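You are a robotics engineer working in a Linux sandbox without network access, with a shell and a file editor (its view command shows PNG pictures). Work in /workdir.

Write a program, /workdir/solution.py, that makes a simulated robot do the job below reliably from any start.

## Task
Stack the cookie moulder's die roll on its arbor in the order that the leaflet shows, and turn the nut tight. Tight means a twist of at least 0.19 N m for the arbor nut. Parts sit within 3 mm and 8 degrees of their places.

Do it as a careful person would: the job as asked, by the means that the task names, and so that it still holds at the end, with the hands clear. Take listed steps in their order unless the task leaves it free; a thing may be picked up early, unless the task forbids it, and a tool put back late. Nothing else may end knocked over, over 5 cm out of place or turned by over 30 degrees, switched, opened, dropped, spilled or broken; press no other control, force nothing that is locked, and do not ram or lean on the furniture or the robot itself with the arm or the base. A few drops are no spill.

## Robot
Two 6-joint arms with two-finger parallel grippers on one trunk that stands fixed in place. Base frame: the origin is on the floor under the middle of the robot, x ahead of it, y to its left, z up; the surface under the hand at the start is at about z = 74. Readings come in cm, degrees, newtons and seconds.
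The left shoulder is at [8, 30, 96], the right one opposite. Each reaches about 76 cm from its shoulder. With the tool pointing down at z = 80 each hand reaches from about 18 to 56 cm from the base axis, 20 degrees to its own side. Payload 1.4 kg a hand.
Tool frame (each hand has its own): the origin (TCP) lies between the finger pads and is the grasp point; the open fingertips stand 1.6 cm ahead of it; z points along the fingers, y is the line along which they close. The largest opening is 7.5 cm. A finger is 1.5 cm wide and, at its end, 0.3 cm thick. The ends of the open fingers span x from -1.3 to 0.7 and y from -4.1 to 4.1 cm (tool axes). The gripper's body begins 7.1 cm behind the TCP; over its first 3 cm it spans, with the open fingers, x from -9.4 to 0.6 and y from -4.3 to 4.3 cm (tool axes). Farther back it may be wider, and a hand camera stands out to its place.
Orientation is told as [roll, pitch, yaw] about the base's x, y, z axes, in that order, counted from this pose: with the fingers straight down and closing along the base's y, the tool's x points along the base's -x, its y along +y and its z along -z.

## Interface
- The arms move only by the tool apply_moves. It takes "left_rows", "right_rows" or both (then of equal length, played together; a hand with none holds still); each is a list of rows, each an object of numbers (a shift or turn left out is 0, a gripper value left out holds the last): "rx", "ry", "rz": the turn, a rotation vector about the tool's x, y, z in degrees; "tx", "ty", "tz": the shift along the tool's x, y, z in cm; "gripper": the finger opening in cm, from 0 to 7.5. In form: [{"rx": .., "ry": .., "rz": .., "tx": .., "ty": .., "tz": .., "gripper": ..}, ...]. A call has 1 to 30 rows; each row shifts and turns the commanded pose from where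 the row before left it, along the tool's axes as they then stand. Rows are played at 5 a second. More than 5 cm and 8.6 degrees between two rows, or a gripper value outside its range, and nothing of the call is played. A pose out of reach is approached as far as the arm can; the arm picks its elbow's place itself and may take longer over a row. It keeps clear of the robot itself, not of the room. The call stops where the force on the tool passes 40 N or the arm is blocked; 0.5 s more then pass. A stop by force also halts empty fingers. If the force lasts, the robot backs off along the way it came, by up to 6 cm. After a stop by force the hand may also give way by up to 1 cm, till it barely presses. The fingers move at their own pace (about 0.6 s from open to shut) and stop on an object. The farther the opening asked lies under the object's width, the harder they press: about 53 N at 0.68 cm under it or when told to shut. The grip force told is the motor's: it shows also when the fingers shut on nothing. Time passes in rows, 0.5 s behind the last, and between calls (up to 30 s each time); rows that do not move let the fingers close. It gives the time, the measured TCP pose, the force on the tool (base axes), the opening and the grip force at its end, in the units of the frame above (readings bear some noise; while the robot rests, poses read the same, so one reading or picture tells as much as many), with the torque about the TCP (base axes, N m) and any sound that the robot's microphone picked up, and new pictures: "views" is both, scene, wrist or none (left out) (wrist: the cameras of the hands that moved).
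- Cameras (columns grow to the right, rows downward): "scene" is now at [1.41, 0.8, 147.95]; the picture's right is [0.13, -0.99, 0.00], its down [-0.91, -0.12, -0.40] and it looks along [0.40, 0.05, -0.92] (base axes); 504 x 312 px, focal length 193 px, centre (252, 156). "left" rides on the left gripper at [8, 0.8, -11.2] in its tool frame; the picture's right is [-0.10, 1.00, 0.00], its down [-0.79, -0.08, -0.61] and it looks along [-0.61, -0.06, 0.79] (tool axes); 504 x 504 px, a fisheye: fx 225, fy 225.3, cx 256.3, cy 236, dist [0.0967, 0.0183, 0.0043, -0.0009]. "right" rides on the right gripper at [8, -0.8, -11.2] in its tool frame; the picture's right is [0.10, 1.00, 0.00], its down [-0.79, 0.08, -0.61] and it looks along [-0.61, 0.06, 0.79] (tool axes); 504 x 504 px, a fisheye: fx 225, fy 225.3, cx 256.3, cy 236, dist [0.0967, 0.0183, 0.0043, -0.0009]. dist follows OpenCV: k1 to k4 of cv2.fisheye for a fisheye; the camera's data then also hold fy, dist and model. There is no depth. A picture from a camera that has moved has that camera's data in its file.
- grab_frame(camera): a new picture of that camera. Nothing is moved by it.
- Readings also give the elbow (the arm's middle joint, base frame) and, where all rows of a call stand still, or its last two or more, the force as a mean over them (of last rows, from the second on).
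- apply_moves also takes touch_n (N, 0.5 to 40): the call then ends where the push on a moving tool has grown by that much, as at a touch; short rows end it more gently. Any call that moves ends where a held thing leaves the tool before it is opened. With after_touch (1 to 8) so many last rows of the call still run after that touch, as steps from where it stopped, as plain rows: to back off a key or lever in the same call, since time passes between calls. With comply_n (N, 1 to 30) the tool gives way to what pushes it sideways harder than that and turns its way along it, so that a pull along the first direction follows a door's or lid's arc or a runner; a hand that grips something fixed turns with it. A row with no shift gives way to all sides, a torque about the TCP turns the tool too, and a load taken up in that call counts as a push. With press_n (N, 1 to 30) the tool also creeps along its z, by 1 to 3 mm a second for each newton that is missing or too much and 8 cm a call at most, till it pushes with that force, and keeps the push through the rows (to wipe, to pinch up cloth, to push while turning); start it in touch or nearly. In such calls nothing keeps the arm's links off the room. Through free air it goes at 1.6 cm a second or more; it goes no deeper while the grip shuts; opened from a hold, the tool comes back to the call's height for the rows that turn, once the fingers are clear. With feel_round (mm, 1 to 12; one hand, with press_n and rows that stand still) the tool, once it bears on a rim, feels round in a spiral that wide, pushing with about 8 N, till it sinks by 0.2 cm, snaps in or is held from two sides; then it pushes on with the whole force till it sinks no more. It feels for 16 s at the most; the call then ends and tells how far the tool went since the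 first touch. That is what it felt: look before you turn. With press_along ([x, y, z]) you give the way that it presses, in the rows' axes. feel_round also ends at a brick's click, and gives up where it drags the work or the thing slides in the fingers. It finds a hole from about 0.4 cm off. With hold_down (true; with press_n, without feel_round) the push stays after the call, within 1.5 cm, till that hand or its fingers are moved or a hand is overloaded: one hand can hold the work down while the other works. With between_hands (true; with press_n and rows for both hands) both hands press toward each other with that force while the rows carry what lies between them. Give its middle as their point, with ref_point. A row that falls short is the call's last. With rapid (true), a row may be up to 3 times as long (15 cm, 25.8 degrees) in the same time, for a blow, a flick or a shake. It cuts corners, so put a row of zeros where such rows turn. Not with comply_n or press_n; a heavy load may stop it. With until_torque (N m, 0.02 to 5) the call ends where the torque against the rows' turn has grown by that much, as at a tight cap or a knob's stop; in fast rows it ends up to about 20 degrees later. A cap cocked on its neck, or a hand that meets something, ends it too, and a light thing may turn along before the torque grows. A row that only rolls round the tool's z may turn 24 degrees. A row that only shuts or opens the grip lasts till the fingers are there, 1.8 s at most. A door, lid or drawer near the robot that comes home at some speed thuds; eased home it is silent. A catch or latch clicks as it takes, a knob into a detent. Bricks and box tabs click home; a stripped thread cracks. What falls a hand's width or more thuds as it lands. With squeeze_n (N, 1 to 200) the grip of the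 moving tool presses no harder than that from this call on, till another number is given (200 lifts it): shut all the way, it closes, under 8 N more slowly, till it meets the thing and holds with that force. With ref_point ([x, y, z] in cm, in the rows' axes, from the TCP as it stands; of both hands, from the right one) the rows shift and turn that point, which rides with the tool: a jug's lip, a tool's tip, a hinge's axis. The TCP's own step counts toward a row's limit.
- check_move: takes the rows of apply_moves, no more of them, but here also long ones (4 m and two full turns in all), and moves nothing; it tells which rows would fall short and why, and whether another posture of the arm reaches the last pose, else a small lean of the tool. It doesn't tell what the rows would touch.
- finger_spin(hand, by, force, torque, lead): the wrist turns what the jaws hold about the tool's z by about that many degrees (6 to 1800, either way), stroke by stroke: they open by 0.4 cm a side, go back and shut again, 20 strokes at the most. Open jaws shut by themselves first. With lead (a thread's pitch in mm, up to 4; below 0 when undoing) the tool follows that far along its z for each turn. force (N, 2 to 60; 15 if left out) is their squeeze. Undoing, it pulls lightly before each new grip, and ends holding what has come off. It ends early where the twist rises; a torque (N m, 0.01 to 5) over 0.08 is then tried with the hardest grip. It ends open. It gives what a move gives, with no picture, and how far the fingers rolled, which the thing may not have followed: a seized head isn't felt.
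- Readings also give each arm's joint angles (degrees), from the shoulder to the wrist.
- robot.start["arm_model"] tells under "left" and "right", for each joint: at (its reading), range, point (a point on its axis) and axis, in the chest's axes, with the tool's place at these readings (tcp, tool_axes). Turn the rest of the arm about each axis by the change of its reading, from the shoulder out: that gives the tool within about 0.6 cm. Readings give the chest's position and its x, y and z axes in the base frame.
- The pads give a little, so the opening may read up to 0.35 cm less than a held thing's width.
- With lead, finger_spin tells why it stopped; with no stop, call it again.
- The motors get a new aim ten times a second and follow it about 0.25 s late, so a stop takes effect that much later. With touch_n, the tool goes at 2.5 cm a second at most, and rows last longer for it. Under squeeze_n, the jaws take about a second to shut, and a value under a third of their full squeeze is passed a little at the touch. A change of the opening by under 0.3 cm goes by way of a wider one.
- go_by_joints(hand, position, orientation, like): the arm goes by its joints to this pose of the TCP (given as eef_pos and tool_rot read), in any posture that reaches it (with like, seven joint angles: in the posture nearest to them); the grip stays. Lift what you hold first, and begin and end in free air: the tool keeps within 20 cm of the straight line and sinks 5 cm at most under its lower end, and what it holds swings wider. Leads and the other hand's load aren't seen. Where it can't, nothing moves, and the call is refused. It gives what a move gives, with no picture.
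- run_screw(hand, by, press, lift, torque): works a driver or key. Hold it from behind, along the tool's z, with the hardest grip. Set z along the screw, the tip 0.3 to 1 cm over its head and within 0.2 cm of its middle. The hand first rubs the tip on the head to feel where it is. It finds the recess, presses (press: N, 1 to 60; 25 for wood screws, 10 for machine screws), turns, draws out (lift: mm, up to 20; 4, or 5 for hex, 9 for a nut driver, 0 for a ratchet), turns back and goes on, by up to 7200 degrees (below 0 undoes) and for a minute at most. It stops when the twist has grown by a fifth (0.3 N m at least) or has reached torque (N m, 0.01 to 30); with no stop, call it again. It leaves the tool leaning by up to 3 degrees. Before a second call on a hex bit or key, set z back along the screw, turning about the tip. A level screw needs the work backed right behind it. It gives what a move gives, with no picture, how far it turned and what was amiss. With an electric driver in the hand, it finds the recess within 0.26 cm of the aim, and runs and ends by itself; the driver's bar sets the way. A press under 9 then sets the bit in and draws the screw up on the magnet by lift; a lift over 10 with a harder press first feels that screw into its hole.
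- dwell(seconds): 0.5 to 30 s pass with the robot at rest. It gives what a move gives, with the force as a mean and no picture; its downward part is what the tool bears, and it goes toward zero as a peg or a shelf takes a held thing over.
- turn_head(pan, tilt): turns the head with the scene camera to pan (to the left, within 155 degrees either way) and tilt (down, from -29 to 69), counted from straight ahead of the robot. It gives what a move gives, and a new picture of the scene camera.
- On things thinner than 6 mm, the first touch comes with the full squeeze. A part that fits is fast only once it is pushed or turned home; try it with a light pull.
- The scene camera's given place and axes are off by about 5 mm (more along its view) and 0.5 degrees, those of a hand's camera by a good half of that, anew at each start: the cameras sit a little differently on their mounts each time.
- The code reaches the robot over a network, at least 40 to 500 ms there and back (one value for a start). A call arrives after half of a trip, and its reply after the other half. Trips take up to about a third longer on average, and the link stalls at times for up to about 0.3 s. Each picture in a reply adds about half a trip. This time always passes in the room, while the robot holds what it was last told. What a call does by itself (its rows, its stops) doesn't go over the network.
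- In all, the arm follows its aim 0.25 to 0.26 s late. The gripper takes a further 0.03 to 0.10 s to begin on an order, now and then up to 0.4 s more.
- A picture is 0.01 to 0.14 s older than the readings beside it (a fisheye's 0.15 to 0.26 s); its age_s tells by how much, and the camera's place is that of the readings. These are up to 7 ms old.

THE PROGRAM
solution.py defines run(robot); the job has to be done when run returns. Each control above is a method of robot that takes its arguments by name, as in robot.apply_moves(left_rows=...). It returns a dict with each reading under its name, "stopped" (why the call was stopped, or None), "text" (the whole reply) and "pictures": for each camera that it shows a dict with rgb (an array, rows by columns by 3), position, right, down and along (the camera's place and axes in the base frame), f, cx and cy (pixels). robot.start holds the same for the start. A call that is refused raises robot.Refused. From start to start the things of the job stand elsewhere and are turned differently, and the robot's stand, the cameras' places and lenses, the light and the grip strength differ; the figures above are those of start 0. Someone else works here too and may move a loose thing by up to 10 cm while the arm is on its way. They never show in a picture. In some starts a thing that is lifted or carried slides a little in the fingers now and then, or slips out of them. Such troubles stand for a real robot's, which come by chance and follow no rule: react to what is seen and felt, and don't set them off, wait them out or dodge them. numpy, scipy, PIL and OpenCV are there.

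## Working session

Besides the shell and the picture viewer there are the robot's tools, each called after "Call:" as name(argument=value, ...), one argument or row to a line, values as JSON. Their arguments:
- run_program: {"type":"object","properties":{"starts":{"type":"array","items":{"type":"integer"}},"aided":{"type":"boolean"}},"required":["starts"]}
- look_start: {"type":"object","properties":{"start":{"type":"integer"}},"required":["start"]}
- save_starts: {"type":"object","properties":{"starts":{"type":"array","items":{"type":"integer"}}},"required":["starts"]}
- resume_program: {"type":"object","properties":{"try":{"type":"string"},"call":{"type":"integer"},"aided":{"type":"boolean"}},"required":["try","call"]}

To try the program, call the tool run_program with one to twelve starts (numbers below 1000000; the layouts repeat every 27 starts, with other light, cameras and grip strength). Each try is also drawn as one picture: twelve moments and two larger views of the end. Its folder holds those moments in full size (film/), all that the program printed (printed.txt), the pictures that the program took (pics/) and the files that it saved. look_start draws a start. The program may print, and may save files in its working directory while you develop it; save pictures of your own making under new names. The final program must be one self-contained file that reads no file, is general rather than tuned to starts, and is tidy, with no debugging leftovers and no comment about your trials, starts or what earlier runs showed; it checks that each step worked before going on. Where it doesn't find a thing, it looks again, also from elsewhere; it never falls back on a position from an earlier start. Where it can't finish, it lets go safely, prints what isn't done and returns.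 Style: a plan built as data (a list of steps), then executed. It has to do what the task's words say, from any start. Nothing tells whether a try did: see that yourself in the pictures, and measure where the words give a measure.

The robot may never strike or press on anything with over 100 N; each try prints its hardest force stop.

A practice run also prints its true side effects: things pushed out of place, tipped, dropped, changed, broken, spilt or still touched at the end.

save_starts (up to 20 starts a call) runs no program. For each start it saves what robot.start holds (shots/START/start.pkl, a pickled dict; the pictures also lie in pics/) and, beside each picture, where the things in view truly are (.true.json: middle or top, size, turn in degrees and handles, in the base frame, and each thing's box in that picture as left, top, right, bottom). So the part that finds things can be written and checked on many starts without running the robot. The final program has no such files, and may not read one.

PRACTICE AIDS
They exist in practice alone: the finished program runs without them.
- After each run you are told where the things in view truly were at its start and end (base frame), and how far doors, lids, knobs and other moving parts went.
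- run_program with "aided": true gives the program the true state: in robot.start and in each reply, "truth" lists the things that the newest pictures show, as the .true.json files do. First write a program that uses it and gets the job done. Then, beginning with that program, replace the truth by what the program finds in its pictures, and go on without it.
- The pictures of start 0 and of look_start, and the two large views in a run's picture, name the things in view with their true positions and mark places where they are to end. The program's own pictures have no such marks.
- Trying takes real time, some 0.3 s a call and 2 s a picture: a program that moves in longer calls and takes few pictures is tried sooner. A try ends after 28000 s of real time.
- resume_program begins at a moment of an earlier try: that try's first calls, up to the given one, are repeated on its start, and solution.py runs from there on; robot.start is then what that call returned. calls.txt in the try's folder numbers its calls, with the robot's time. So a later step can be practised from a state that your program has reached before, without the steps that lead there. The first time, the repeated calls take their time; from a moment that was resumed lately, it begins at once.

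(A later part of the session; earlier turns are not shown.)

```bash
cd /workdir; cat src/30_kinematics.py src/40_bench.py src/45_survey.py src/50_arm.py
```

```text
# ---------------------------------------------------------------- how an arm is built

SIDES = {"left": 1, "right": -1}
LIMITS = np.array([(-148, 173), (-88, 118), (20, 175), (-88, 88), (2, 178), (-118, 118)], float)
UPPER_ARM, FOREARM, WRIST, HAND = 26.4, np.array([-6, 0, 24.5]), 7.4, np.array([4.4, 0, 16.63])
CAMERA = np.array([8.0, 0, -11.1])
TRUNK_RADIUS = 9.0
BASE_CORNER = (15.0, 85.0)      # x and z of the front edge of the robot's base
DRAG = np.array([0.23, 0.55, 0.55, 0.65, 0.4, 0.4])     # how far friction holds each joint behind its aim
LEVER = np.array([0.85, 0.85, 0.6, 0.4, 0.3, 0.1])      # about how far each joint's degree takes the tool
READY = np.array([0.0, -20, 110, 60, 90, 0])
PARKED = np.array([-35.0, -20, 110, 60, 90, 0])


def shoulder(side):
    return np.array([6.0, 30.0 * SIDES[side], 96.0])


def links(side, angles):
    """The poses of forearm, wrist and tool at these joint angles."""
    sign = SIDES[side]
    swing, raise_, bend, nod, roll, spin = np.moveaxis(np.asarray(angles, float)[..., None], -2, 0)
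    upper = shift(shoulder(side)) @ turn(-sign * swing * Z) @ shift(2 * X) @ turn(raise_ * Y)
    fore = upper @ shift(UPPER_ARM * Z) @ turn(bend * Y)
    wrist = fore @ shift(FOREARM) @ turn((nod - 180) * Y) @ shift(-WRIST * Z)
    return fore, wrist, wrist @ turn(sign * (roll - 90) * X) @ FINGERS_DOWN @ turn(-sign * spin * Z) @ shift(HAND)


def tool_at(side, angles):
    return links(side, angles)[-1]


def angles_for(side, tool):
    """The joint angles for a tool pose (or stack of them); out of reach, the elbow's is under its limit."""
    sign = SIDES[side]
    centre = (tool @ shift(-HAND))[..., :3, 3] - shoulder(side)
    swing = np.degrees(np.arctan2(centre[..., 1], centre[..., 0]))
    level = turn(-swing[..., None] * Z) @ tool
    nod = np.arctan2(-level[..., 0, 2], -level[..., 2, 2])
    roll = np.degrees(np.arcsin(np.clip(level[..., 1, 2], -1, 1)))
    out, up = length(centre[..., :2]) - 2 + WRIST * np.sin(nod), centre[..., 2] + WRIST * np.cos(nod)
    fore = length(FOREARM)
    bend = np.arccos(np.clip((out ** 2 + up ** 2 - UPPER_ARM ** 2 - fore ** 2) / (2 * UPPER_ARM * fore), -1, 1))
    raise_ = np.degrees(np.arctan2(out, up) - np.arctan2(fore * np.sin(bend), UPPER_ARM + fore * np.cos(bend)))
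    bend, nod = np.degrees(bend + math.atan2(-FOREARM[0], FOREARM[2])), np.degrees(nod)
    rest = inverse(turn(nod[..., None] * Y) @ turn(roll[..., None] * X) @ FINGERS_DOWN) @ level
    spin = np.degrees(np.arctan2(rest[..., 1, 0], rest[..., 0, 0]))
    return np.stack([-sign * swing, raise_, bend, nod + 180 - raise_ - bend, 90 + sign * roll, -sign * spin], -1)


def stretch(bend):
    """How far the wrist is from the shoulder at this angle of the elbow."""
    return length(UPPER_ARM * Z + turn(np.asarray(bend, float)[..., None] * Y)[..., :3, :3] @ FOREARM)


def leeway(angles):
    """How far the joints are from their nearest limit; a cm of reach that is left counts as 4 degrees."""
    limits = np.minimum(angles - LIMITS[:, 0], LIMITS[:, 1] - angles).min(-1)
    return np.minimum(limits, 4 * (stretch(LIMITS[2, 0]) - stretch(angles[..., 2])))


# ---------------------------------------------------------------- what stands where

# Balls (x, y, z, radius) that enclose the arm's pieces, each in the piece's own frame.
FINGER_BALLS = np.array([(x, radius - 0.1, z, radius)
                         for z, back, radius, count in ((1.3, -0.6, 0.25, 2), (0.5, -1.3, 0.35, 3), (-0.5, -2, 0.5, 3),
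                                                        (-1.8, -3, 0.7, 3), (-3.3, -4.2, 1, 3), (-5.3, -5.8, 1.4, 3))
                         for x in np.linspace(0.7 - radius, back + radius, count)] + [(-6.5, 1, -6.6, 1.6)])
CAMERA_BALL = (8.9, 0, -12.2, 2.7)
BODY_BALLS = np.array([(x, y, -8.9, 1.9) for x in (-1.2, -4.4, -7.6) for y in (-3.2, 0, 3.2)]
                      + [(-4.4, 0, -12, 3.1), (-4.4, 0, -16, 3.3), CAMERA_BALL, (5, 0, -12.6, 1.5)])
WRIST_BALLS = np.array([(0, 0, 0, 3.5), (3.5, 0, 0, 3.3), (7, 0, 0, 3.3), (4, 0, 4.5, 3.3), (0, 0, 7.4, 3.8)])
FOREARM_BALLS = np.array([(-6, 0, z, 3.8) for z in (4, 8, 12, 16, 20)])
OPEN = 7.5

Loose = namedtuple("Loose", "part pose score", defaults=[0.0])
Load = namedtuple("Load", "part grip")


def hand_balls(opening, load):
    finger = FINGER_BALLS + [0, opening / 2, 0, 0]
    balls = [finger, finger * [1, -1, 1, 1], BODY_BALLS]
    if load:
        half = load.part.height / 2
        ring = corners_round(load.part.radius - half, np.arange(0, 360, 45), half)
        balls.append(np.c_[carry(load.grip, ring), np.full(len(ring), half)])
    return np.concatenate(balls)


def outside(beyond):
    """The distance from a box, given how far beyond each pair of its sides a point lies."""
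    return length(np.maximum(beyond, 0)) + np.minimum(beyond.max(-1), 0)


class Bench:
    """The arbor with its stack, the loose parts and the leaflet, as last seen."""

    def __init__(self, arbor, leaflet, stack=()):
        self.arbor, self.leaflet, self.stack, self.loose = arbor, leaflet, list(stack), []

    def forget(self, thing):
        self.loose = [other for other in self.loose if other is not thing]

    def columns(self, but=None):
        """The round things in the way as upright cylinders (x, y, radius, top)."""
        foot = self.arbor[:2, 3]
        columns = [(*foot, radius, BENCH_Z + top) for radius, _, top in stack_cylinders(self.stack)]
        columns += [(*thing.pose[:2, 3], thing.part.radius, BENCH_Z + thing.part.height)
                    for thing in self.loose if thing is not but]
        return np.array(columns)

    def clearance(self, arm, angles, opening=OPEN, load=None, but=None, floor=BENCH_Z):
        """How far the arm stays from everything, for each row of joint angles."""
        pieces = list(zip(arm.links(np.atleast_2d(angles)), (FOREARM_BALLS, WRIST_BALLS, hand_balls(opening, load))))
        centres = np.concatenate([carry(pose, balls[:, :3]) for pose, balls in pieces], 1)
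        radii = np.concatenate([balls[:, 3] for _, balls in pieces])
        columns = self.columns(but)
        beyond = np.stack([length(centres[..., None, :2] - columns[:, :2]) - columns[:, 2],
                           centres[..., 2:] - columns[:, 3]], -1)
        behind, _, up = np.moveaxis(carry(inverse(self.leaflet), centres), -1, 0)
        slope = math.radians(LEAFLET_LEAN)
        gaps = [outside(beyond).min(-1),
                outside(np.abs(carry(inverse(self.arbor), centres)) - [*PLATE_HALF, BOLT_TOP - 0.3]),
                np.maximum(up * math.sin(slope) - behind * math.cos(slope), up - LEAFLET_TOP),
                centres[..., 2] - floor,
                outside(centres[..., ::2] - BASE_CORNER),
                length(centres[..., :2]) - TRUNK_RADIUS]
        return (np.min(gaps, 0) - radii).min(-1)

    def route(self, arm, goal, margin):
        """Joint angles for the arm to pass through on its way to the goal, or None."""
        nodes = np.concatenate([[arm.angles, goal], escapes(arm, arm.angles), escapes(arm, goal), [READY]])
        room = self.clearance(arm, nodes, arm.opening, arm.load)
        keep = (leeway(nodes) > 1) & (room > margin)
        keep[:2] = True
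        nodes, room = nodes[keep], np.minimum(room[keep] - 0.1, margin)
        places = arm.tool_at(nodes)[:, :3, 3]
        cost = length(places[:, None] - places) + 0.2 * np.abs(nodes[:, None] - nodes).max(-1) + 3
        free = set()
        while True:
            total, before = dijkstra(cost, indices=0, return_predecessors=True)
            if np.isinf(total[1]):
                return None
            way = [1]
            while way[0]:
                way.insert(0, before[way[0]])
            for a, b in zip(way, way[1:]):
                if (a, b) not in free:
                    steps = np.linspace(nodes[a], nodes[b], int(cost[a, b]))
                    walked = np.linspace(0, cost[a, b], len(steps))
                    needed = np.minimum(np.minimum(room[a] + 0.25 * walked, room[b] + 0.25 * walked[::-1]), margin)
                    if (self.clearance(arm, steps, arm.opening, arm.load) < needed).any():
                        cost[a, b] = cost[b, a] = np.inf
                        break
                    free.add((a, b))
            else:
                return nodes[way]


def escapes(arm, angles):
    """Postures above, behind and beside this one, with the tool turned as it is."""
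    tool = arm.tool_at(angles)
    inward = unit((shoulder(arm.side) - tool[:3, 3]) * [1, 1, 0])
    steps = grid([0, 6, 13], [-9, 0, 9], [0, 5, 11, 17, 23]) @ np.array([inward, np.cross(Z, inward), Z])
    return arm.angles_for(shift(steps) @ tool)


# ---------------------------------------------------------------- the view from the head

CELL = 0.25     # the mesh of the bench's map
LEAST_SCORE, FAIR_SCORE, SURE_SCORE = 0.4, 0.65, 0.76


def bench_map(picture, xs, ys, height):
    """The log colours that the picture shows on a level plane over the bench."""
    points = grid(xs, ys, [BENCH_Z + height]).reshape(len(xs), len(ys), 3)
    return np.log(picture.colours(points) + 12), points


def peaks(score, count):
    """The cells of the highest local peaks."""
    cells = np.argwhere(score == maximum_filter(score, 13))
    return cells[np.argsort(-score[tuple(cells.T)])[:count]]


def find_arbor(picture, yaws):
    """The arbor is a dark plate with four bright bolts and a bright boss."""
    colours, points = bench_map(picture, np.arange(15, 85, CELL), np.arange(-65, 65, CELL), PLATE_TOP + 0.3)
    grey, steps, scores = np.ascontiguousarray(colours.min(-1)), span(6.5, CELL), []
    for yaw in yaws:
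        local = np.abs(carry(turn(-yaw * Z), grid(steps, steps, [0]))[:, :2])
        bright = (length(local - BOLT_HALF) < BOLT_RADIUS + 0.1) | (length(local) < BOSS_RADIUS - 0.2)
        model = np.where(bright, 0.6, np.where((local < PLATE_HALF).all(-1), -0.3, 0)).reshape(len(steps), -1)
        model = cv2.GaussianBlur(model.astype(np.float32), (0, 0), 1)
        scores.append(np.pad(cv2.matchTemplate(grey, model, cv2.TM_CCOEFF_NORMED), len(steps) // 2))
    scores, fits = np.array(scores), []
    for row, column in peaks(scores.max(0), 100):
        start = standing(*points[row, column, :2], yaws[np.argmax(scores[:, row, column])])
        pose = picture.fit(lambda eye: foot_outline(eye, []), start, (0.01, 0.01, 2, 1, 1, 0.01),
                           reaches=(1.5, 1.2, 1.2)).pose
        edges = picture.scores(foot_outline(picture.eye(pose), []), pose[None], 0.5)[0]
        fits.append(Fit(standing(*pose[:2, 3], heading(pose[:2, 0])), edges + scores[:, row, column].max()))
    return max(fits, key=lambda fit: fit.found)


def on_leaflet(spots):
    """Points of the leaflet's frame, from how far left of its middle and up its sheet they are."""
    return carry(turn(LEAFLET_LEAN * Y), np.c_[np.zeros(len(spots)), spots])


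def panel(number):
    """The middle of the part that one of the leaflet's twelve panels shows."""
    return np.array([15.3 - 10.2 * ((number - 1) % 4), 22.9 - 8.6 * ((number - 1) // 4)])


def find_leaflet(picture, arbor):
    """The leaflet is told by its blank margins and the dark figures that every kit's leaflet has."""
    frame = grid([-3.2, 0, 3.2], [-3.6, -0.9, 1.8])
    dark = np.concatenate([panel(12) + np.delete(frame, 4, 0), panel(2) + grid([-1.6, 0, 1.6], [0]),
                           panel(9) + grid([-1.6, 0, 1.6], [0]), panel(11) + grid([0], [-3.5, -2, 1, 2]),
                           [panel(1) - [0, 3.3], panel(10)]])
    blank = np.concatenate([panel(number) + grid([-3.3, 3.3], [-1, 0.7]) for number in range(1, 12)]
                           + [panel(12) + grid([-4.7, 4.7], [-2.5, 0.7])])
    spots = on_leaflet(np.concatenate([dark, blank]))

    def best(poses):
        grey = np.concatenate([np.log(picture.colours(carry(batch, spots)).mean(-1) + 12)
                               for batch in np.array_split(poses, len(poses) // 5000 + 1)])
        paper = np.median(grey[:, len(dark):], 1)[:, None]
        scores = (np.clip(paper - grey[:, :len(dark)], -0.3, 0.6).mean(1)
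                  - np.minimum(np.abs(paper - grey[:, len(dark):]), 0.5).mean(1))
        return Fit(poses[np.argmax(scores)], scores.max())

    sides = np.array([yaw for yaw in range(0, 360, 90) if (arbor @ turn(yaw * Z))[0, 0] > 0.1])
    yaws = (sides[:, None] + span(12, 2)).reshape(-1, 1)
    rough = best((arbor @ turn(yaws * Z)[:, None] @ shift(grid(np.arange(6, 28), span(20, 1), [0]))).reshape(-1, 4, 4))
    spins = turn(span(2, 0.5)[:, None] * Z)[:, None]
    return best((rough.pose @ spins @ shift(grid(span(1, 0.25), span(1, 0.25), [0]))).reshape(-1, 4, 4))


def tint(colour):
    """How blue, green, red and yellow a log colour is."""
    red, green, blue = np.moveaxis(colour, -1, 0)
    return {BLUE: blue - red - np.maximum(green - blue, 0) * 3,
            GREEN: 2 * green - red - blue - np.maximum(np.maximum(red, blue) - green + 0.1, 0) * 5,
            COLLAR: red - green - np.abs(green - blue),
            NUT: green - blue - np.maximum(red - green - 0.35, 0) - np.maximum(green - red, 0) * 5}


def read_leaflet(picture, leaflet):
    """Which die ring each of the leaflet's ring panels shows."""
    tints = {}
    for number in RING_PANELS:
        ring, paper = (np.log(np.median(picture.colours(carry(leaflet, on_leaflet(panel(number) + spots))), 0) + 12)
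                       for spots in (grid(span(1.2, 0.6), span(0.8, 0.4)), grid([-3.3, 3.3], span(1, 0.5))))
        tints[number] = tint(ring - paper)
    shown = {max(tints, key=lambda number: tints[number][ring]): ring for ring in (BLUE, GREEN)}
    if len(shown) < 2 or any(tints[number][ring] < 0.25 for number, ring in shown.items()):
        return None
    return {number: shown.get(number, WHITE) for number in RING_PANELS}


def find_parts(picture, bench):
    """What looks like a loose part near the arbor: the nut is a yellow or bright spot, the rest show a hole."""
    foot = bench.arbor[:3, 3]
    colours, points = bench_map(picture, foot[0] + span(48, CELL), foot[1] + span(48, CELL), 2.0)
    behind, aside, _ = np.moveaxis(carry(inverse(bench.leaflet), points), -1, 0)
    away = length((points - foot)[..., :2])
    allowed = (away < 48) & (behind < np.where(np.abs(aside) < 21.5, -0.5, 8)) & picture.sees(points)
    bare = np.median(colours[allowed & (away < 20)], 0)
    grey = cv2.GaussianBlur(colours.max(-1), (0, 0), 0.8)
    cues = [(round_about(grey, 1.3)[3] - grey, 45, (GEAR, SPACER, BLUE, WHITE, GREEN, COLLAR))]
    for shine, count in ((np.maximum(tint(colours - bare)[NUT], 0), 6), (grey, 20)):
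        cues.append((cv2.GaussianBlur(shine, (0, 0), 3) - round_about(shine, 2.6)[8], count, (NUT,)))
    found = []
    for cue, count, parts in cues:
        for row, column in peaks(np.where(allowed, cue, -1), count):
            sight = points[row, column] - picture.pose[:3, 3]
            for part in parts:
                pose = standing(*(points[row, column] + sight * (part.height - 2.0) / sight[2])[:2])
                poses = pose @ shift(grid(span(0.625, 0.125), span(0.625, 0.125), [0]))
                edges = picture.scores(part_outline(part, picture.eye(pose), turned=False), poses, 0.5)
                pose = poses[np.argmax(edges)]
                if length(pose[:2, 3] - foot[:2]) > 3.5:
                    score = edges.max() + likeness(picture, part, pose, bare) + min(cue[row, column], 0.3)
                    found.append(Loose(part, pose, score))
    return found


def round_about(values, radius):
    """For each cell of a map, twelve values on a circle round it, from the least up."""
    steps = np.round(corners_round(radius / CELL, np.arange(0, 360, 30), 0)[:, :2]).astype(int)
    return np.sort([np.roll(values, step, (0, 1)) for step in steps], 0)


def likeness(picture, part, pose, bare):
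    """How well the colours of a face and of the bench round it fit this part (0 at best)."""
    face, around = (np.log(picture.colours(carry(pose, corners_round(radius, np.arange(0, 360, 15), z))) + 12) - bare
                    for radius, z in (((part.face + part.bore) / 2 + 0.1, part.height), (part.radius + 1.6, 0.5)))
    tints, light = tint(np.median(face, 0)), np.median(face) - np.median(around)
    if part is NUT:
        miss = max(0.25 - tints[NUT], 0)
    elif part in tints:
        miss = 2 * max(0.35 - tints[part], 0)
    else:
        miss = 2 * max(max(tints.values()) - 0.15, 0) + 2 * max(
            {GEAR: light + 0.2, SPACER: -0.3 - light, WHITE: 0.25 - light}[part], 0)
    return -miss - 2 * max(np.median(np.ptp(around, axis=1)) - 0.12, 0)


def choose_parts(sightings, wanted):
    """The sightings that best make up the wanted parts, no two in one place."""
    places = []
    for thing in sorted(sightings, key=lambda thing: -thing.score):
        if thing.score > LEAST_SCORE:
            place = next((place for place in places if apart(place[0], thing) < 3.3), None)
            if place:
                place.append(thing)
            else:
                places.append([thing])
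    table = [[next((thing for thing in place if thing.part is part), Loose(None, None)) for part in wanted]
             for place in places]
    scores = np.reshape([thing.score for row in table for thing in row], (len(places), len(wanted)))
    chosen = (table[row][column] for row, column in zip(*linear_sum_assignment(-scores)))
    return [thing for thing in chosen if thing.part]


def apart(thing, other):
    return length(thing.pose[:2, 3] - other.pose[:2, 3])


# ---------------------------------------------------------------- driving an arm

class Trouble(Exception):
    """A step did not work out."""


class Stopped(Trouble):
    """The robot ended a move early."""


class Unseen(Trouble):
    """A thing is not to be made out in a picture."""


class Arm:
    """One arm. Its `angles` are the readings; its poses are put right by the last sight of the arbor."""

    def __init__(self, robot, side):
        self.robot, self.side, self.load = robot, side, None
        self.offset, self.nudge, self.sighted = np.zeros(6), np.zeros(3), False
        self.note(robot.start)
        self.aim, self.lead = self.angles, np.array([-DRAG, DRAG])
        picture = Picture(robot.start["pictures"][side])
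        self.mount = inverse(fit_fingers(picture, self.tool, self.opening).pose) @ picture.pose

    @property
    def tool(self):
        return self.tool_at(self.angles)

    @property
    def parked(self):
        return np.abs(self.angles - PARKED).max() < 12

    def links(self, angles):
        return [shift(self.nudge) @ pose for pose in links(self.side, angles + self.offset)]

    def tool_at(self, angles):
        return self.links(angles)[-1]

    def angles_for(self, tool):
        return angles_for(self.side, shift(-self.nudge) @ tool) - self.offset

    def correct(self, tool):
        """Put the readings right so that they give this pose, by the least errors of the joints and a shift."""
        def misses(offset):
            pose = tool_at(self.side, self.angles + offset)
            return np.r_[offset / 2, (pose[:3, 3] - tool[:3, 3]) / 0.9, turn_of(inverse(tool) @ pose) / 0.02]

        self.offset, self.sighted = least_squares(misses, np.zeros(6)).x, True
        self.nudge = tool[:3, 3] - tool_at(self.side, self.angles + self.offset)[:3, 3]

    def note(self, reply):
        pose = shift(reply[f"{self.side}_eef_pos"])
        pose[:3, :3] = Rotation.from_euler("xyz", reply[f"{self.side}_tool_rot"], degrees=True).as_matrix()
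        self.angles = angles_for(self.side, pose @ FINGERS_DOWN)
        self.opening, self.torque = reply[f"{self.side}_grip_width"], reply[f"{self.side}_ft_torque"]

    def anchor(self):
        """Aim the motors where the arm is, so that their aim is known."""
        pose, self.aim = tool_at(self.side, self.angles) @ FINGERS_DOWN, self.angles
        with suppress(self.robot.Refused):
            self.note(self.robot.go_by_joints(
                hand=self.side, position=pose[:3, 3].tolist(), like=np.insert(self.angles, 2, 0).tolist(),
                orientation=Rotation.from_matrix(pose[:3, :3]).as_euler("xyz", degrees=True).tolist()))

    def call(self, rows, **options):
        reply = self.robot.apply_moves(**{f"{self.side}_rows": rows}, **options)
        self.note(reply)
        if reply["stopped"] or f"{self.side} hand out of reach" in reply["text"]:
            self.aim = self.angles
            raise Stopped(f"the {self.side} arm was stopped: {reply['stopped'] or 'out of reach'}")
        return reply

    def play(self, aims, opening=None, **options):
        """Send the motors through these aims, one row for each; the fingers go to `opening` first."""
        for first in range(0, len(aims), 29):
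            batch = np.vstack([self.aim, aims[first:first + 29]])
            poses = tool_at(self.side, batch)
            rows = [dict(zip(("tx", "ty", "tz", "rx", "ry", "rz"), map(float, (*step[:3, 3], *turn_of(step)))))
                    for step in inverse(poses[:-1]) @ poses[1:]]
            if opening is not None and not first:
                rows.insert(0, {"gripper": opening})
            self.aim = batch[-1]
            self.call(rows, **options)

    def follow(self, path, free=False, **options):
        """Go through these postures, leading each joint by what its friction holds it back.

        After a way through `free` air, a share of what was missed goes into the next move.
        """
        aims, mark = [], self.angles
        lead = np.clip(self.aim - self.angles, self.lead[0], self.lead[1])
        for angles in path:
            moves = np.abs(angles - mark) > 0.04
            lead = np.where(moves, np.where(angles > mark, self.lead[1], self.lead[0]), lead)
            mark = np.where(moves, angles, mark)
            aims.append(angles + lead)
        self.play(spaced(self.side, np.vstack([self.aim, aims])), **options)
        if free:
            self.aim = self.aim + 0.3 * (self.angles - path[-1])

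    def sweep(self, way):
        """Go through free air by way of these postures, gently at both ends."""
        fine = np.vstack([way[0], spaced(self.side, way, 0.25, 0.5)])
        times = np.linspace(0, 1, len(fine) // 12 + 4)[1:]
        eased = 0.5 * times + 0.25 * (1 - np.cos(math.pi * times))
        self.follow(fine[np.round(eased * (len(fine) - 1)).astype(int)], free=True)

    def glide(self, goal, pace=1.0, **options):
        """Take the tool straight to a pose, `pace` cm to a row."""
        self.follow(self.checked(line(self.tool, goal, pace)), **options)

    def checked(self, tools):
        angles = self.angles_for(tools)
        if leeway(angles).min() < -1:
            raise Trouble(f"a pose is out of the {self.side} arm's reach")
        return angles

    def settle(self, goal, tolerance, rounds):
        """Work the joints against their friction until the tool is at the goal; for free air only."""
        wanted, lead, joints = self.checked(goal), self.lead.copy(), np.arange(6)
        for _ in range(rounds):
            miss = wanted - self.angles
            if length(goal[:3, 3] - self.tool[:3, 3]) < tolerance and np.abs(miss).max() < 0.2 + 2 * tolerance:
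                break
            moves, way, before = np.abs(miss) > 0.3 * tolerance / LEVER, (miss > 0).astype(int), self.angles
            self.play(spaced(self.side, [self.aim, np.where(moves, wanted + lead[way, joints], self.aim)]))
            prod = (np.abs(self.angles - before) < 0.03) * 0.08 * np.sign(miss)
            lead[way, joints] = np.where(moves, self.aim - self.angles + prod, lead[way, joints])
        self.lead += 0.3 * (np.clip(lead, -2 * DRAG, 2 * DRAG) - self.lead)

    def ease(self):
        """Stop pressing on what the hand touches."""
        self.play(spaced(self.side, [self.aim, self.angles]))

    def holds(self, part):
        return abs(self.opening + 0.2 - 2 * part.radius) < 0.45

    def grip(self, opening, **options):
        self.call([{"gripper": float(np.clip(opening, 0, OPEN))}], **options)

    def look(self):
        """The hand camera's picture, with the hand itself left out."""
        shot = self.call([{}], views="wrist")["pictures"][self.side]
        picture = Picture(shot, self.tool @ self.mount)
        hide_hand(picture, self.tool, self.opening)
        return picture


def line(start, goal, pace):
    """Tool poses on the straight way from start to goal, without the start."""
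    spin, way = turn_of(inverse(start) @ goal), goal[:3, 3] - start[:3, 3]
    shares = np.linspace(0, 1, int(max(length(way), length(spin) / 4) / pace) + 2)[1:, None]
    return shift(shares * way) @ start @ turn(shares * spin)


def spaced(side, way, shift_limit=4.8, turn_limit=8.4):
    """The postures after the first, filled in so that the tool's steps keep within the limits."""
    way = np.asarray(way)
    while True:
        poses = tool_at(side, way)
        steps = inverse(poses[:-1]) @ poses[1:]
        turns = np.degrees(Rotation.from_matrix(steps[:, :3, :3]).magnitude())
        counts = np.ceil(np.maximum(length(steps[:, :3, 3]) / shift_limit, turns / turn_limit) + 1e-9).astype(int)
        if counts.max() == 1:
            return way[1:]
        way = np.vstack([way[:1]] + [np.linspace(a, b, count + 1)[1:] for a, b, count in zip(way, way[1:], counts)])
```

```bash
cd /workdir; for d in runs/020_*; do echo "== $d"; cat $d/printed.txt | cut -c1-200 | tail -8; done; cat dev/harness.py | head -80
```

```text
== runs/020_start304
#98 180s put on the part of panel 5: the spacer is not where it was
#333 702s The die roll is stacked and its nut is tight.
== runs/020_start311
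#24 56s put on the part of panel 2: a pose is out of the left arm's reach
#196 369s put on the part of panel 7: the left arm was stopped: stopped in row 7 (left hand): the held thing left the tool; the commanded pose is now the measur
#364 796s The die roll is stacked and its nut is tight.
== runs/020_start315
#61 108s put on the part of panel 3: the left arm was stopped: stopped in row 4 (left hand): the held thing left the tool; the commanded pose is now the measure
#301 630s The die roll is stacked and its nut is tight.
== runs/020_start316
#302 590s The die roll is stacked and its nut is tight.
== runs/020_start317
#286 622s The die roll is stacked and its nut is tight.
== runs/020_start319
#311 656s The die roll is stacked and its nut is tight.
== runs/020_start320
#311 653s The die roll is stacked and its nut is tight.
== runs/020_start322
#299 625s The die roll is stacked and its nut is tight.


# ======== development harness
import pickle as _pk, builtins as _bi, traceback as _tb, time as _time
np.set_printoptions(suppress=True, linewidth=200, precision=2)
LOG, TRACE = [], []
class Tap:
    def __init__(s, robot): s._r = robot; s.start = robot.start; s.Refused = robot.Refused; s.n = 0; s.last = robot.start; s.truth = robot.start.get('truth')
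    def __getattr__(s, name):
        f = getattr(s._r, name)
        def g(**k):
            r = f(**k); s.n += 1
            if 't' in r: s.last = r
            if r.get('truth'): s.truth = r['truth']
            LOG.append(('call', s.n, name, {a: b for a, b in k.items() if 'rows' not in a}, dict(r)))
            odd = [l for l in r['text'].splitlines() if l and not l.startswith(('t:', 'left_', 'right_', 'chest', 'head', 'left joints', 'right joints', 'truth'))]
            if r.get('stopped') or odd: say('NOTE', r.get('stopped'), str(odd)[:300])
            return r
        return g
TAP = None
def say(*a):
    TRACE.append(' '.join(['#%d %.0fs' % (TAP.n, TAP.last['t'])] + [('%.2f' % x if isinstance(x, (float, np.floating)) else str(x)) for x in a]))
def print(*a):
    say('PRINT', *a); _bi.print(TRACE[-1].replace('PRINT ', '')[:160])
_fp, _fa, _fs, _cp = fit_part, fit_arbor, fit_stacked, choose_parts
def fit_part(picture, part, expected, offsets, unlikely, doubt):
    f = _fp(picture, part, expected, offsets, unlikely, doubt)
    LOG.append(('part', TAP.n, picture.pose, picture.clear.astype(bool), part.name, expected, f))
    say('  fit', part.name, f.found, 'd', f.pose[:3, 3] - expected[:3, 3], turn_of(f.pose @ inverse(expected)).round(1))
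    return f
def fit_stacked(picture, arbor, stack):
    f = _fs(picture, arbor, stack)
    LOG.append(('part', TAP.n, picture.pose, picture.clear.astype(bool), stack[-1].name, arbor, f))
    say('  SEAT', stack[-1].name, f.found, 'dh', (inverse(arbor) @ f.pose)[2, 3] - seat(stack[:-1]))
    return f
def fit_arbor(picture, expected, stack, rough):
    f = _fa(picture, expected, stack, rough)
    LOG.append(('arbor', TAP.n, picture.pose, picture.clear.astype(bool), [p.name for p in stack], expected, f))
    say('  fit arbor', rough, f.found, 'tip d', carry(f.pose, STUD_TOP * Z) - carry(expected, STUD_TOP * Z), turn_of(f.pose @ inverse(expected)).round(1))
    return f
def choose_parts(s, w):
    c = _cp(s, w); say('SURVEY', *['%s %.2f %s' % (t.part.name[:5], t.score, t.pose[:2, 3].round(1)) for t in c]); return c
def save():
    out = []
    for e in LOG:
        if e[0] in ('part', 'arbor'): e = (*e[:3], np.packbits(e[3]), *e[4:6], tuple(e[6]))
        elif e[0] == 'call':
            r = dict(e[4]); r['pictures'] = {c: {a: (cv2.imencode('.png', b)[1] if a == 'rgb' else b) for a, b in p.items()} for c, p in r.get('pictures', {}).items()}
            e = (*e[:4], r)
        out.append(e)
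    _pk.dump(out, open('log.pkl', 'wb')); open('trace.txt', 'w').write('\n'.join(TRACE) + '\n')
def _wrap(cls, name, before=None, after=None):
    f = getattr(cls, name)
    def g(self, *a, **k):
        n = TAP.n
        if before: before(self, *a, **k)
        r = f(self, *a, **k)
        if after: after(self, n, r, *a, **k)
        return r
    setattr(cls, name, g)
for _n in ('glide', 'settle'):
    _wrap(Arm, _n, after=lambda s, n, r, goal, *a, _n=_n, **k: say(' ', _n, TAP.n - n, goal[:3, 3].round(1), 'err', s.tool[:3, 3] - goal[:3, 3], turn_of(s.tool @ inverse(goal)).round(1), 'F', s.force, 'w', s.opening))
_wrap(Arm, 'follow', after=lambda s, n, r, path, **k: 'opening' in k and say('  stroke', k['opening'], 'err', s.tool[:3, 3] - s.tool_at(path[-1])[:3, 3], turn_of(s.tool @ inverse(s.tool_at(path[-1]))).round(1), 'F', s.force, 'T', s.torque, 'w', s.opening))
_wrap(Arm, 'sweep', after=lambda s, n, r, way: say('  sweep', s.side, len(way), s.tool[:3, 3].round(1), 'err', s.tool[:3, 3] - s.tool_at(way[-1])[:3, 3], 'F', s.force, 'w', s.opening))
_wrap(Arm, 'grip', after=lambda s, n, r, o, **k: say('  grip', float(o), s.opening, TAP.last[s.side + '_finger_force'], 'F', s.force))
_wrap(Job, 'pick', before=lambda s, g: say('PICK', g.thing.part.name, g.thing.pose[:2, 3], g.arm.side, 'cost', g.cost, 'az', g.azimuth, 'tilt', g.tilt, g.opening))
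_wrap(Job, 'set_down', before=lambda s, a: say('SET DOWN'))
_wrap(Job, 'recover', before=lambda s, **k: say('RECOVER', k))
def _hovered(s, n, r, arm):
    part, grip = arm.load; mine = s.held_at(arm, grip)[:3, 3]; eye = unit((inverse(s.bench.arbor) @ arm.tool @ arm.mount)[:3, 3] * [1, 1, 0] - mine * [1, 1, 0])
    if TAP.truth:
        things = TAP.truth['things'] if isinstance(TAP.truth, dict) else TAP.truth
        up = [t for t in things if t['name'] == part.name and t['centre'][2] > 93.5]
        if up: say('TRUE', part.name, up[0]['centre'], 'mine', s.bench.arbor[:3, :3] @ mine + [0, 0, 74 + part.height / 2], 'eye', s.bench.arbor[:3, :3] @ eye)
_wrap(Job, 'hover', after=_hovered)
_wrap(Job, 'nut_twist', after=lambda s, n, r, *a: say('TWIST', r))
_wrap(Arm, 'correct', after=lambda s, n, r, *a: say('  corr', s.side, s.offset.round(1), s.nudge.round(1)))
_note = Arm.note
def note(self, reply):
    _note(self, reply); self.force = np.array(reply[self.side + '_contact_force']); self.torque = np.array(self.torque)
```

```bash
cd /workdir; sed -n '/^#1[0-9] /,/^#45 /p' runs/020_start311/trace.txt | cut -c1-190 | head -60; grep -h TRUE runs/020_*/trace.txt | grep nut | cut -c1-200
```

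```text
#10 26s   fit arbor True 0.83 tip d [-0.88 -0.74 -0.02] [ 1.5  0.4 -0.3]
#10 26s   corr left [-1.2  0.1 -0.3 -0.7 -1.4 -0.3] [ 0.2  0.5 -0.2]
#11 28s   grip 7.50 7.49 0.10 F [-3.9  2.3 -2. ]
#12 33s   sweep left 3 [50.9 -3.6 81.5] err [-0.07 -0.35  0.3 ] F [ 0.4 -0.3  0.3] w 7.49
#13 34s   fit drive gear 0.77 d [ 0.23 -0.31 -0.09] [ 0.1  0.1 -6.1]
#14 36s   glide 1 [54.  -4.1 77.6] err [-0.05 -0.09  0.25] [-0.1  0.1 -0.1] F [-6.   4.6  1. ] w 7.49
#15 37s   fit drive gear 0.76 d [0.17 0.18 0.04] [ 0.1 -0.1  0.4]
#16 39s   glide 1 [55.8 -4.2 75.9] err [-0.04 -0.06  0.1 ] [-0.  -0.1 -0. ] F [-8.7  7.   2.1] w 7.49
#18 41s   settle 2 [55.8 -4.2 75.8] err [ 0.01 -0.02  0.1 ] [ 0.1  0.  -0.1] F [ 2.3 -2.1  1.1] w 7.49
#19 42s   grip 0.00 5.69 38.30 F [-2.1  2.   2.3]
#20 45s   glide 1 [52.4 -3.4 80.9] err [-0.31  0.23 -1.29] [ 0.7  1.3 -0. ] F [ 4.4 -3.7 -1.8] w 5.69
#21 50s   sweep left 4 [51.9  7.6 96.5] err [-0.32  0.16 -1.31] F [ 5.2 -2.8  0.6] w 5.69
#22 51s   fit drive gear 0.79 d [ 0.31 -0.25  0.27] [ 0.4 -0.5 29.7]
#22 51s   fit arbor False 0.70 tip d [0.1  0.24 0.06] [-0.3 -0.5  0.4]
#22 51s   corr left [-0.8  0.2 -0.3 -0.3 -1.4 -0.4] [ 0.4  0.4 -0. ]
#23 55s   sweep left 3 [52.1  8.2 97.2] err [-0.32  0.12 -0.21] F [0.5 0.  1. ] w 5.69
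#24 56s   fit drive gear 0.88 d [-0.01  0.06  0.01] [ 0.3 -0.1 30.3]
#24 56s   fit arbor False 0.76 tip d [ 0.19 -0.34 -0.19] [0.3 0.4 0. ]
#24 56s   corr left [-1.1 -0.2 -0.1 -0.4 -1.6 -0.6] [ 0.1  0.6 -0.1]
#24 56s PRINT put on the part of panel 2: a pose is out of the left arm's reach
#24 56s RECOVER {'keep_hold': True}
#26 58s   glide 1 [51.8  8.5 97.4] err [0. 0. 0.] [ 0. -0. -0.] F [-0.5  0.3 -0.6] w 5.69
#26 58s STEP 4 put on the part of panel 2
#27 61s   sweep left 3 [51.7  7.7 96.6] err [-0.28  0.07 -0.88] F [ 6.4 -1.8  1.3] w 5.69
#28 62s   fit drive gear 0.80 d [-0.06  0.07  0.02] [ 0.2 -0.1  0.6]
#28 62s   fit arbor False 0.57 tip d [-0.26  0.11  0.13] [-0.1 -0.3 -0.1]
#28 62s   corr left [-1.1  0.1 -0.2 -0.3 -1.5 -0.5] [ 0.4  0.5 -0.1]
#29 64s   sweep left 2 [51.9  7.7 96.7] err [-0.09  0.14 -0.76] F [ 3.3 -1.4 -1.5] w 5.69
#30 65s   fit drive gear 0.88 d [ 0.03 -0.04 -0.01] [-0.1  0.  -0.2]
#30 65s   fit arbor False 0.67 tip d [-0.06  0.26  0.09] [-0.2 -0.3  0.2]
#30 65s   corr left [-0.9  0.4 -0.3 -0.1 -1.5 -0.5] [0.6 0.3 0.1]
#30 65s TRUE drive gear [51.6, 6.2, 95.9] mine [-0.02 -0.13 95.75] eye [-0.78  0.63  0.  ]
#31 67s   glide 1 [52.   7.6 95.7] err [-0.13 -0.01 -0.48] [0.3 0.8 0.1] F [ 4.4 -2.3  0.1] w 5.69
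#35 71s   settle 4 [52.   7.6 95.5] err [-0.    0.1   0.21] [-0.2 -0.   0.4] F [-4.2  2.5 -1.6] w 5.69
#36 73s   glide 1 [52.   7.6 93.8] err [ 0.09 -0.15  0.55] [-0.5 -0.8 -0.5] F [ 0.9 -0.4  0.3] w 5.69
#37 74s   glide 1 [52.   7.6 92.5] err [ 0.15 -0.13  0.43] [-0.4 -1.  -0. ] F [ 0.5 -0.9  2.2] w 5.69
#38 76s   glide 1 [52.   7.6 91.2] err [ 0.31 -0.24  0.87] [-1.  -1.2 -0.2] F [ 0.  -0.3  1.4] w 5.69
#39 78s   glide 1 [52.   7.6 91.2] err [ 0.26 -0.31  0.59] [-0.9 -1.1 -0.2] F [-2.2  0.9  0.7] w 5.69
#40 79s   glide 1 [52.   7.7 91.2] err [ 0.32 -0.23  0.69] [-0.7 -1.4 -0. ] F [-3.6  0.8 -1.2] w 5.69
#41 81s   glide 1 [51.9  7.5 91.2] err [ 0.25 -0.34  0.38] [-0.5 -1.  -0.2] F [ 1.9 -0.1  0.5] w 5.69
#42 83s   glide 1 [51.9  7.5 89.9] err [ 0.38 -0.19  1.09] [-1.  -1.5  0.2] F [ 0.1 -0.3  3.9] w 5.69
#43 84s   glide 1 [51.9  7.5 89.9] err [ 0.28 -0.37  1.06] [-0.8 -1.6 -1.1] F [-1.   0.7  3.5] w 5.69
#44 86s   glide 1 [51.9  7.6 89.9] err [ 0.36 -0.26  0.95] [-0.7 -1.5 -0. ] F [-5.1  2.1 -1. ] w 5.69
#45 88s   glide 1 [51.9  7.4 89.9] err [ 0.3  -0.38  0.96] [-0.1 -1.7 -3.5] F [-2.9  3.6 -1.5] w 5.69
#243 439s TRUE arbor nut [46.7, -4.0, 97.1] mine [-0.44 -0.13 97.23] eye [-0.78 -0.62  0.  ]
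#289 543s TRUE arbor nut [52.0, 6.3, 96.0] mine [ 0.05  0.27 96.  ] eye [-0.84  0.55  0.  ]
#232 392s TRUE arbor nut [46.5, -4.1, 96.5] mine [-0.55 -0.11 96.49] eye [-0.83 -0.56  0.  ]
#234 368s TRUE arbor nut [46.8, -4.2, 96.8] mine [-0.06 -0.16 96.74] eye [-0.85 -0.53  0.  ]
#225 390s TRUE arbor nut [44.6, -29.1, 97.0] mine [ 0.09 -0.02 96.91] eye [-0.99 -0.1   0.  ]
#238 415s TRUE arbor nut [47.0, -3.8, 97.0] mine [-0.1   0.11 97.07] eye [-0.84 -0.55  0.  ]
#244 429s TRUE arbor nut [47.0, -4.1, 96.7] mine [ 0.02 -0.04 96.63] eye [-0.78 -0.63  0.  ]
#223 385s TRUE arbor nut [46.6, 0.6, 96.0] mine [-0.45 -0.46 96.06] eye [-0.78 -0.63  0.  ]
```

```bash
cd /workdir; sed -n '/^#46 /,/^#70 /p' runs/020_start311/trace.txt | cut -c1-190 | head -40; for d in runs/020_*; do awk '/TRUE arbor nut/{f=1} f&&/glide|settle/{n++} f&&/grip/{print FILENAME, n; exit}' $d/trace.txt; done; grep -h "fit \(drive\|blue\|white\|green\)" runs/020_*/trace.txt | awk -F'[][]' '{split($4,a," "); if (a[3]>12||a[3]<-12) print}' | cut -c1-120 | head -40
```

```text
#46 90s   glide 1 [52.   7.6 89.9] err [ 0.37 -0.25  0.72] [-0.4 -1.2  0.1] F [-4.4  1.5 -1.5] w 5.69
#47 93s   glide 1 [51.8  7.3 89.9] err [ 0.25 -0.33  0.6 ] [ 0.6 -1.2 -4.2] F [-0.5  2.5  0.1] w 5.72
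#48 97s   glide 1 [52.   7.7 89.9] err [ 0.34 -0.24  0.58] [-0.8 -0.7  0.8] F [-1.1 -2.3 -2.1] w 5.72
#49 98s   glide 1 [52.   7.7 88.7] err [ 0.35 -0.29  1.76] [-1.4 -1.1  0.7] F [-1.9  0.9  8.5] w 5.72
#50 100s   glide 1 [52.   7.6 88.7] err [ 0.26 -0.44  1.09] [-1.3 -1.5 -0.2] F [0.5 0.5 3. ] w 5.72
#51 102s   glide 1 [52.1  7.7 88.7] err [ 0.35 -0.29  1.06] [-1.1 -1.   1.9] F [-8.5  1.4  0.1] w 5.72
#52 104s   glide 1 [52.   7.6 88.7] err [ 0.26 -0.37  0.63] [-0.7 -0.9 -0.6] F [ 1.3 -0.4  1.6] w 5.72
#53 106s   glide 1 [52.1  7.8 88.7] err [ 0.23 -0.23  0.69] [-0.6 -0.5  2.2] F [-5.3  1.1  1.2] w 5.69
#54 109s   glide 1 [51.9  7.5 88.7] err [ 0.19 -0.34  0.21] [-0.  -0.7 -1.2] F [ 2.7 -1.5  1.4] w 5.67
#55 110s   glide 1 [51.9  7.5 87.4] err [ 0.3  -0.15  1.31] [-0.2 -0.8 -1. ] F [-1.7  0.3  8.5] w 5.69
#56 112s   glide 1 [51.9  7.5 87.4] err [ 0.21 -0.32  1.29] [-0.1 -0.9 -2.4] F [-1.6  1.   7.8] w 5.69
#57 114s   glide 1 [51.9  7.6 87.4] err [ 0.24 -0.19  0.68] [-0.3 -0.8  0.2] F [ 0.5 -0.4  1.8] w 5.69
#58 116s   glide 1 [51.9  7.4 87.4] err [ 0.13 -0.34  0.69] [ 0.3 -1.  -3.8] F [2.1 1.9 2.8] w 5.69
#59 118s   glide 1 [52.   7.6 87.4] err [ 0.25 -0.19  0.65] [-0.4 -1.   0.3] F [-3.6  0.4 -0.5] w 5.69
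#60 121s   glide 1 [51.8  7.3 87.4] err [ 0.02 -0.33  0.58] [ 0.7 -0.6 -3.8] F [-2.9  3.3  0.8] w 5.69
#61 123s   glide 1 [51.8  7.3 86.1] err [ 0.18 -0.11  1.75] [ 0.8 -0.8 -3.4] F [-3.4  1.8  9.9] w 5.69
#62 124s   glide 1 [51.8  7.2 86.1] err [-0.1  -0.3   1.69] [ 0.5 -0.9 -2.9] F [-6.7  5.3  9.4] w 5.67
#63 126s   glide 1 [51.9  7.4 86.1] err [-0.02 -0.17  1.66] [ 0.4 -0.7 -0.5] F [-5.2  1.5 10. ] w 5.64
#64 128s   glide 1 [51.8  7.2 86.1] err [-0.22 -0.23  1.69] [ 0.6 -0.2 -4. ] F [-4.7  4.1  4.9] w 5.64
#65 130s   glide 1 [51.9  7.4 86.1] err [-0.15 -0.08  0.05] [0.2 0.5 0.1] F [-1.6  0.2  0.9] w 5.64
#66 132s   glide 1 [51.9  7.4 84.8] err [-0.14 -0.09  0.22] [ 0.1  0.6 -0. ] F [-0.2 -0.8  1.2] w 5.64
#67 133s   grip 7.50 7.49 0.10 F [-0.8 -0.4  1.4]
#68 136s   glide 1 [51.9  7.4 97.4] err [ 0.29 -0.06  0.43] [-0.2 -0.7  0.1] F [ 6.  -3.1  0.8] w 7.49
#69 136s   fit arbor False 0.63 tip d [ 0.    0.03 -0.02] [0.3 0.1 0.2]
#69 136s   corr left [-0.9  0.3 -0.3 -0.3 -1.8 -0.5] [0.6 0.4 0. ]
#69 136s   SEAT drive gear 0.91 dh 0.03
#69 136s STEP 5 put on the part of panel 3
#70 143s   sweep left 2 [ 27.9  45.1 103.8] err [ 0.09 -0.16 -0.08] F [3.1 0.3 1.7] w 7.49
runs/020_start304/trace.txt 11
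runs/020_start311/trace.txt 3
runs/020_start315/trace.txt 3
runs/020_start316/trace.txt 3
runs/020_start317/trace.txt 3
runs/020_start319/trace.txt 3
runs/020_start320/trace.txt 3
runs/020_start322/trace.txt 3
#13 35s   fit drive gear 0.86 d [-0.16 -0.37 -0.04] [  0.1   0.3 -22.7]
#68 129s   fit blue die ring 0.95 d [ 0.43  0.04 -0.04] [  0.2   0.3 -19.9]
#22 51s   fit drive gear 0.79 d [ 0.31 -0.25  0.27] [ 0.4 -0.5 29.7]
#24 56s   fit drive gear 0.88 d [-0.01  0.06  0.01] [ 0.3 -0.1 30.3]
#161 309s   fit white die ring 0.88 d [ 0.15 -0.39 -0.36] [ -0.   -0.2 -13.2]
#231 439s   fit green die ring 0.88 d [ 0.04 -0.17 -0.46] [ 0.5 -0.5 32.2]
#16 36s   fit drive gear 0.83 d [ 0.01 -0.05  0.01] [ 0.4 -0.1 15.1]
#128 229s   fit white die ring 0.85 d [ 0.01 -0.13 -0.5 ] [ 0.2  0.9 16.4]
#180 308s   fit green die ring 0.89 d [-0.23  0.34 -0.4 ] [ 0.3  0.8 32.5]
#13 33s   fit drive gear 0.78 d [-0.17  0.45  0.33] [ 0.2  0.1 19.5]
#123 196s   fit white die ring 0.82 d [-0.01  0.44  0.15] [ 0.7 -0.1 21.7]
#62 115s   fit blue die ring 0.89 d [-0.43  0.61 -0.  ] [  1.   -0.3 -26. ]
#115 204s   fit white die ring 0.93 d [-0.23  0.31 -0.27] [ 0.3  0.1 24.4]
#170 294s   fit green die ring 0.87 d [-0.21  0.47 -0.3 ] [ 0.8 -0.5 26.6]
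#13 33s   fit drive gear 0.87 d [-0.66  0.45  0.58] [ 0.6  0.1 29. ]
#70 135s   fit blue die ring 0.88 d [ 0.43  0.12 -0.61] [  0.1  -0.  -15.6]
#127 235s   fit white die ring 0.87 d [-0.01  0.   -0.31] [  0.1   0.4 -22.4]
#70 133s   fit blue die ring 0.96 d [-0.51  0.15 -0.33] [ 0.9 -0.2 26.5]
#124 220s   fit white die ring 0.94 d [-0.27  0.01 -0.35] [  0.4  -0.4 -20.8]
#190 336s   fit green die ring 0.87 d [0.19 0.19 0.2 ] [ -0.5  -0.3 -19.1]
#13 34s   fit drive gear 0.85 d [-0.27 -0.14 -0.44] [ 0.4  0.5 19.9]
#64 118s   fit blue die ring 0.94 d [ 0.01 -0.23 -0.75] [  0.4   0.6 -20.1]
```

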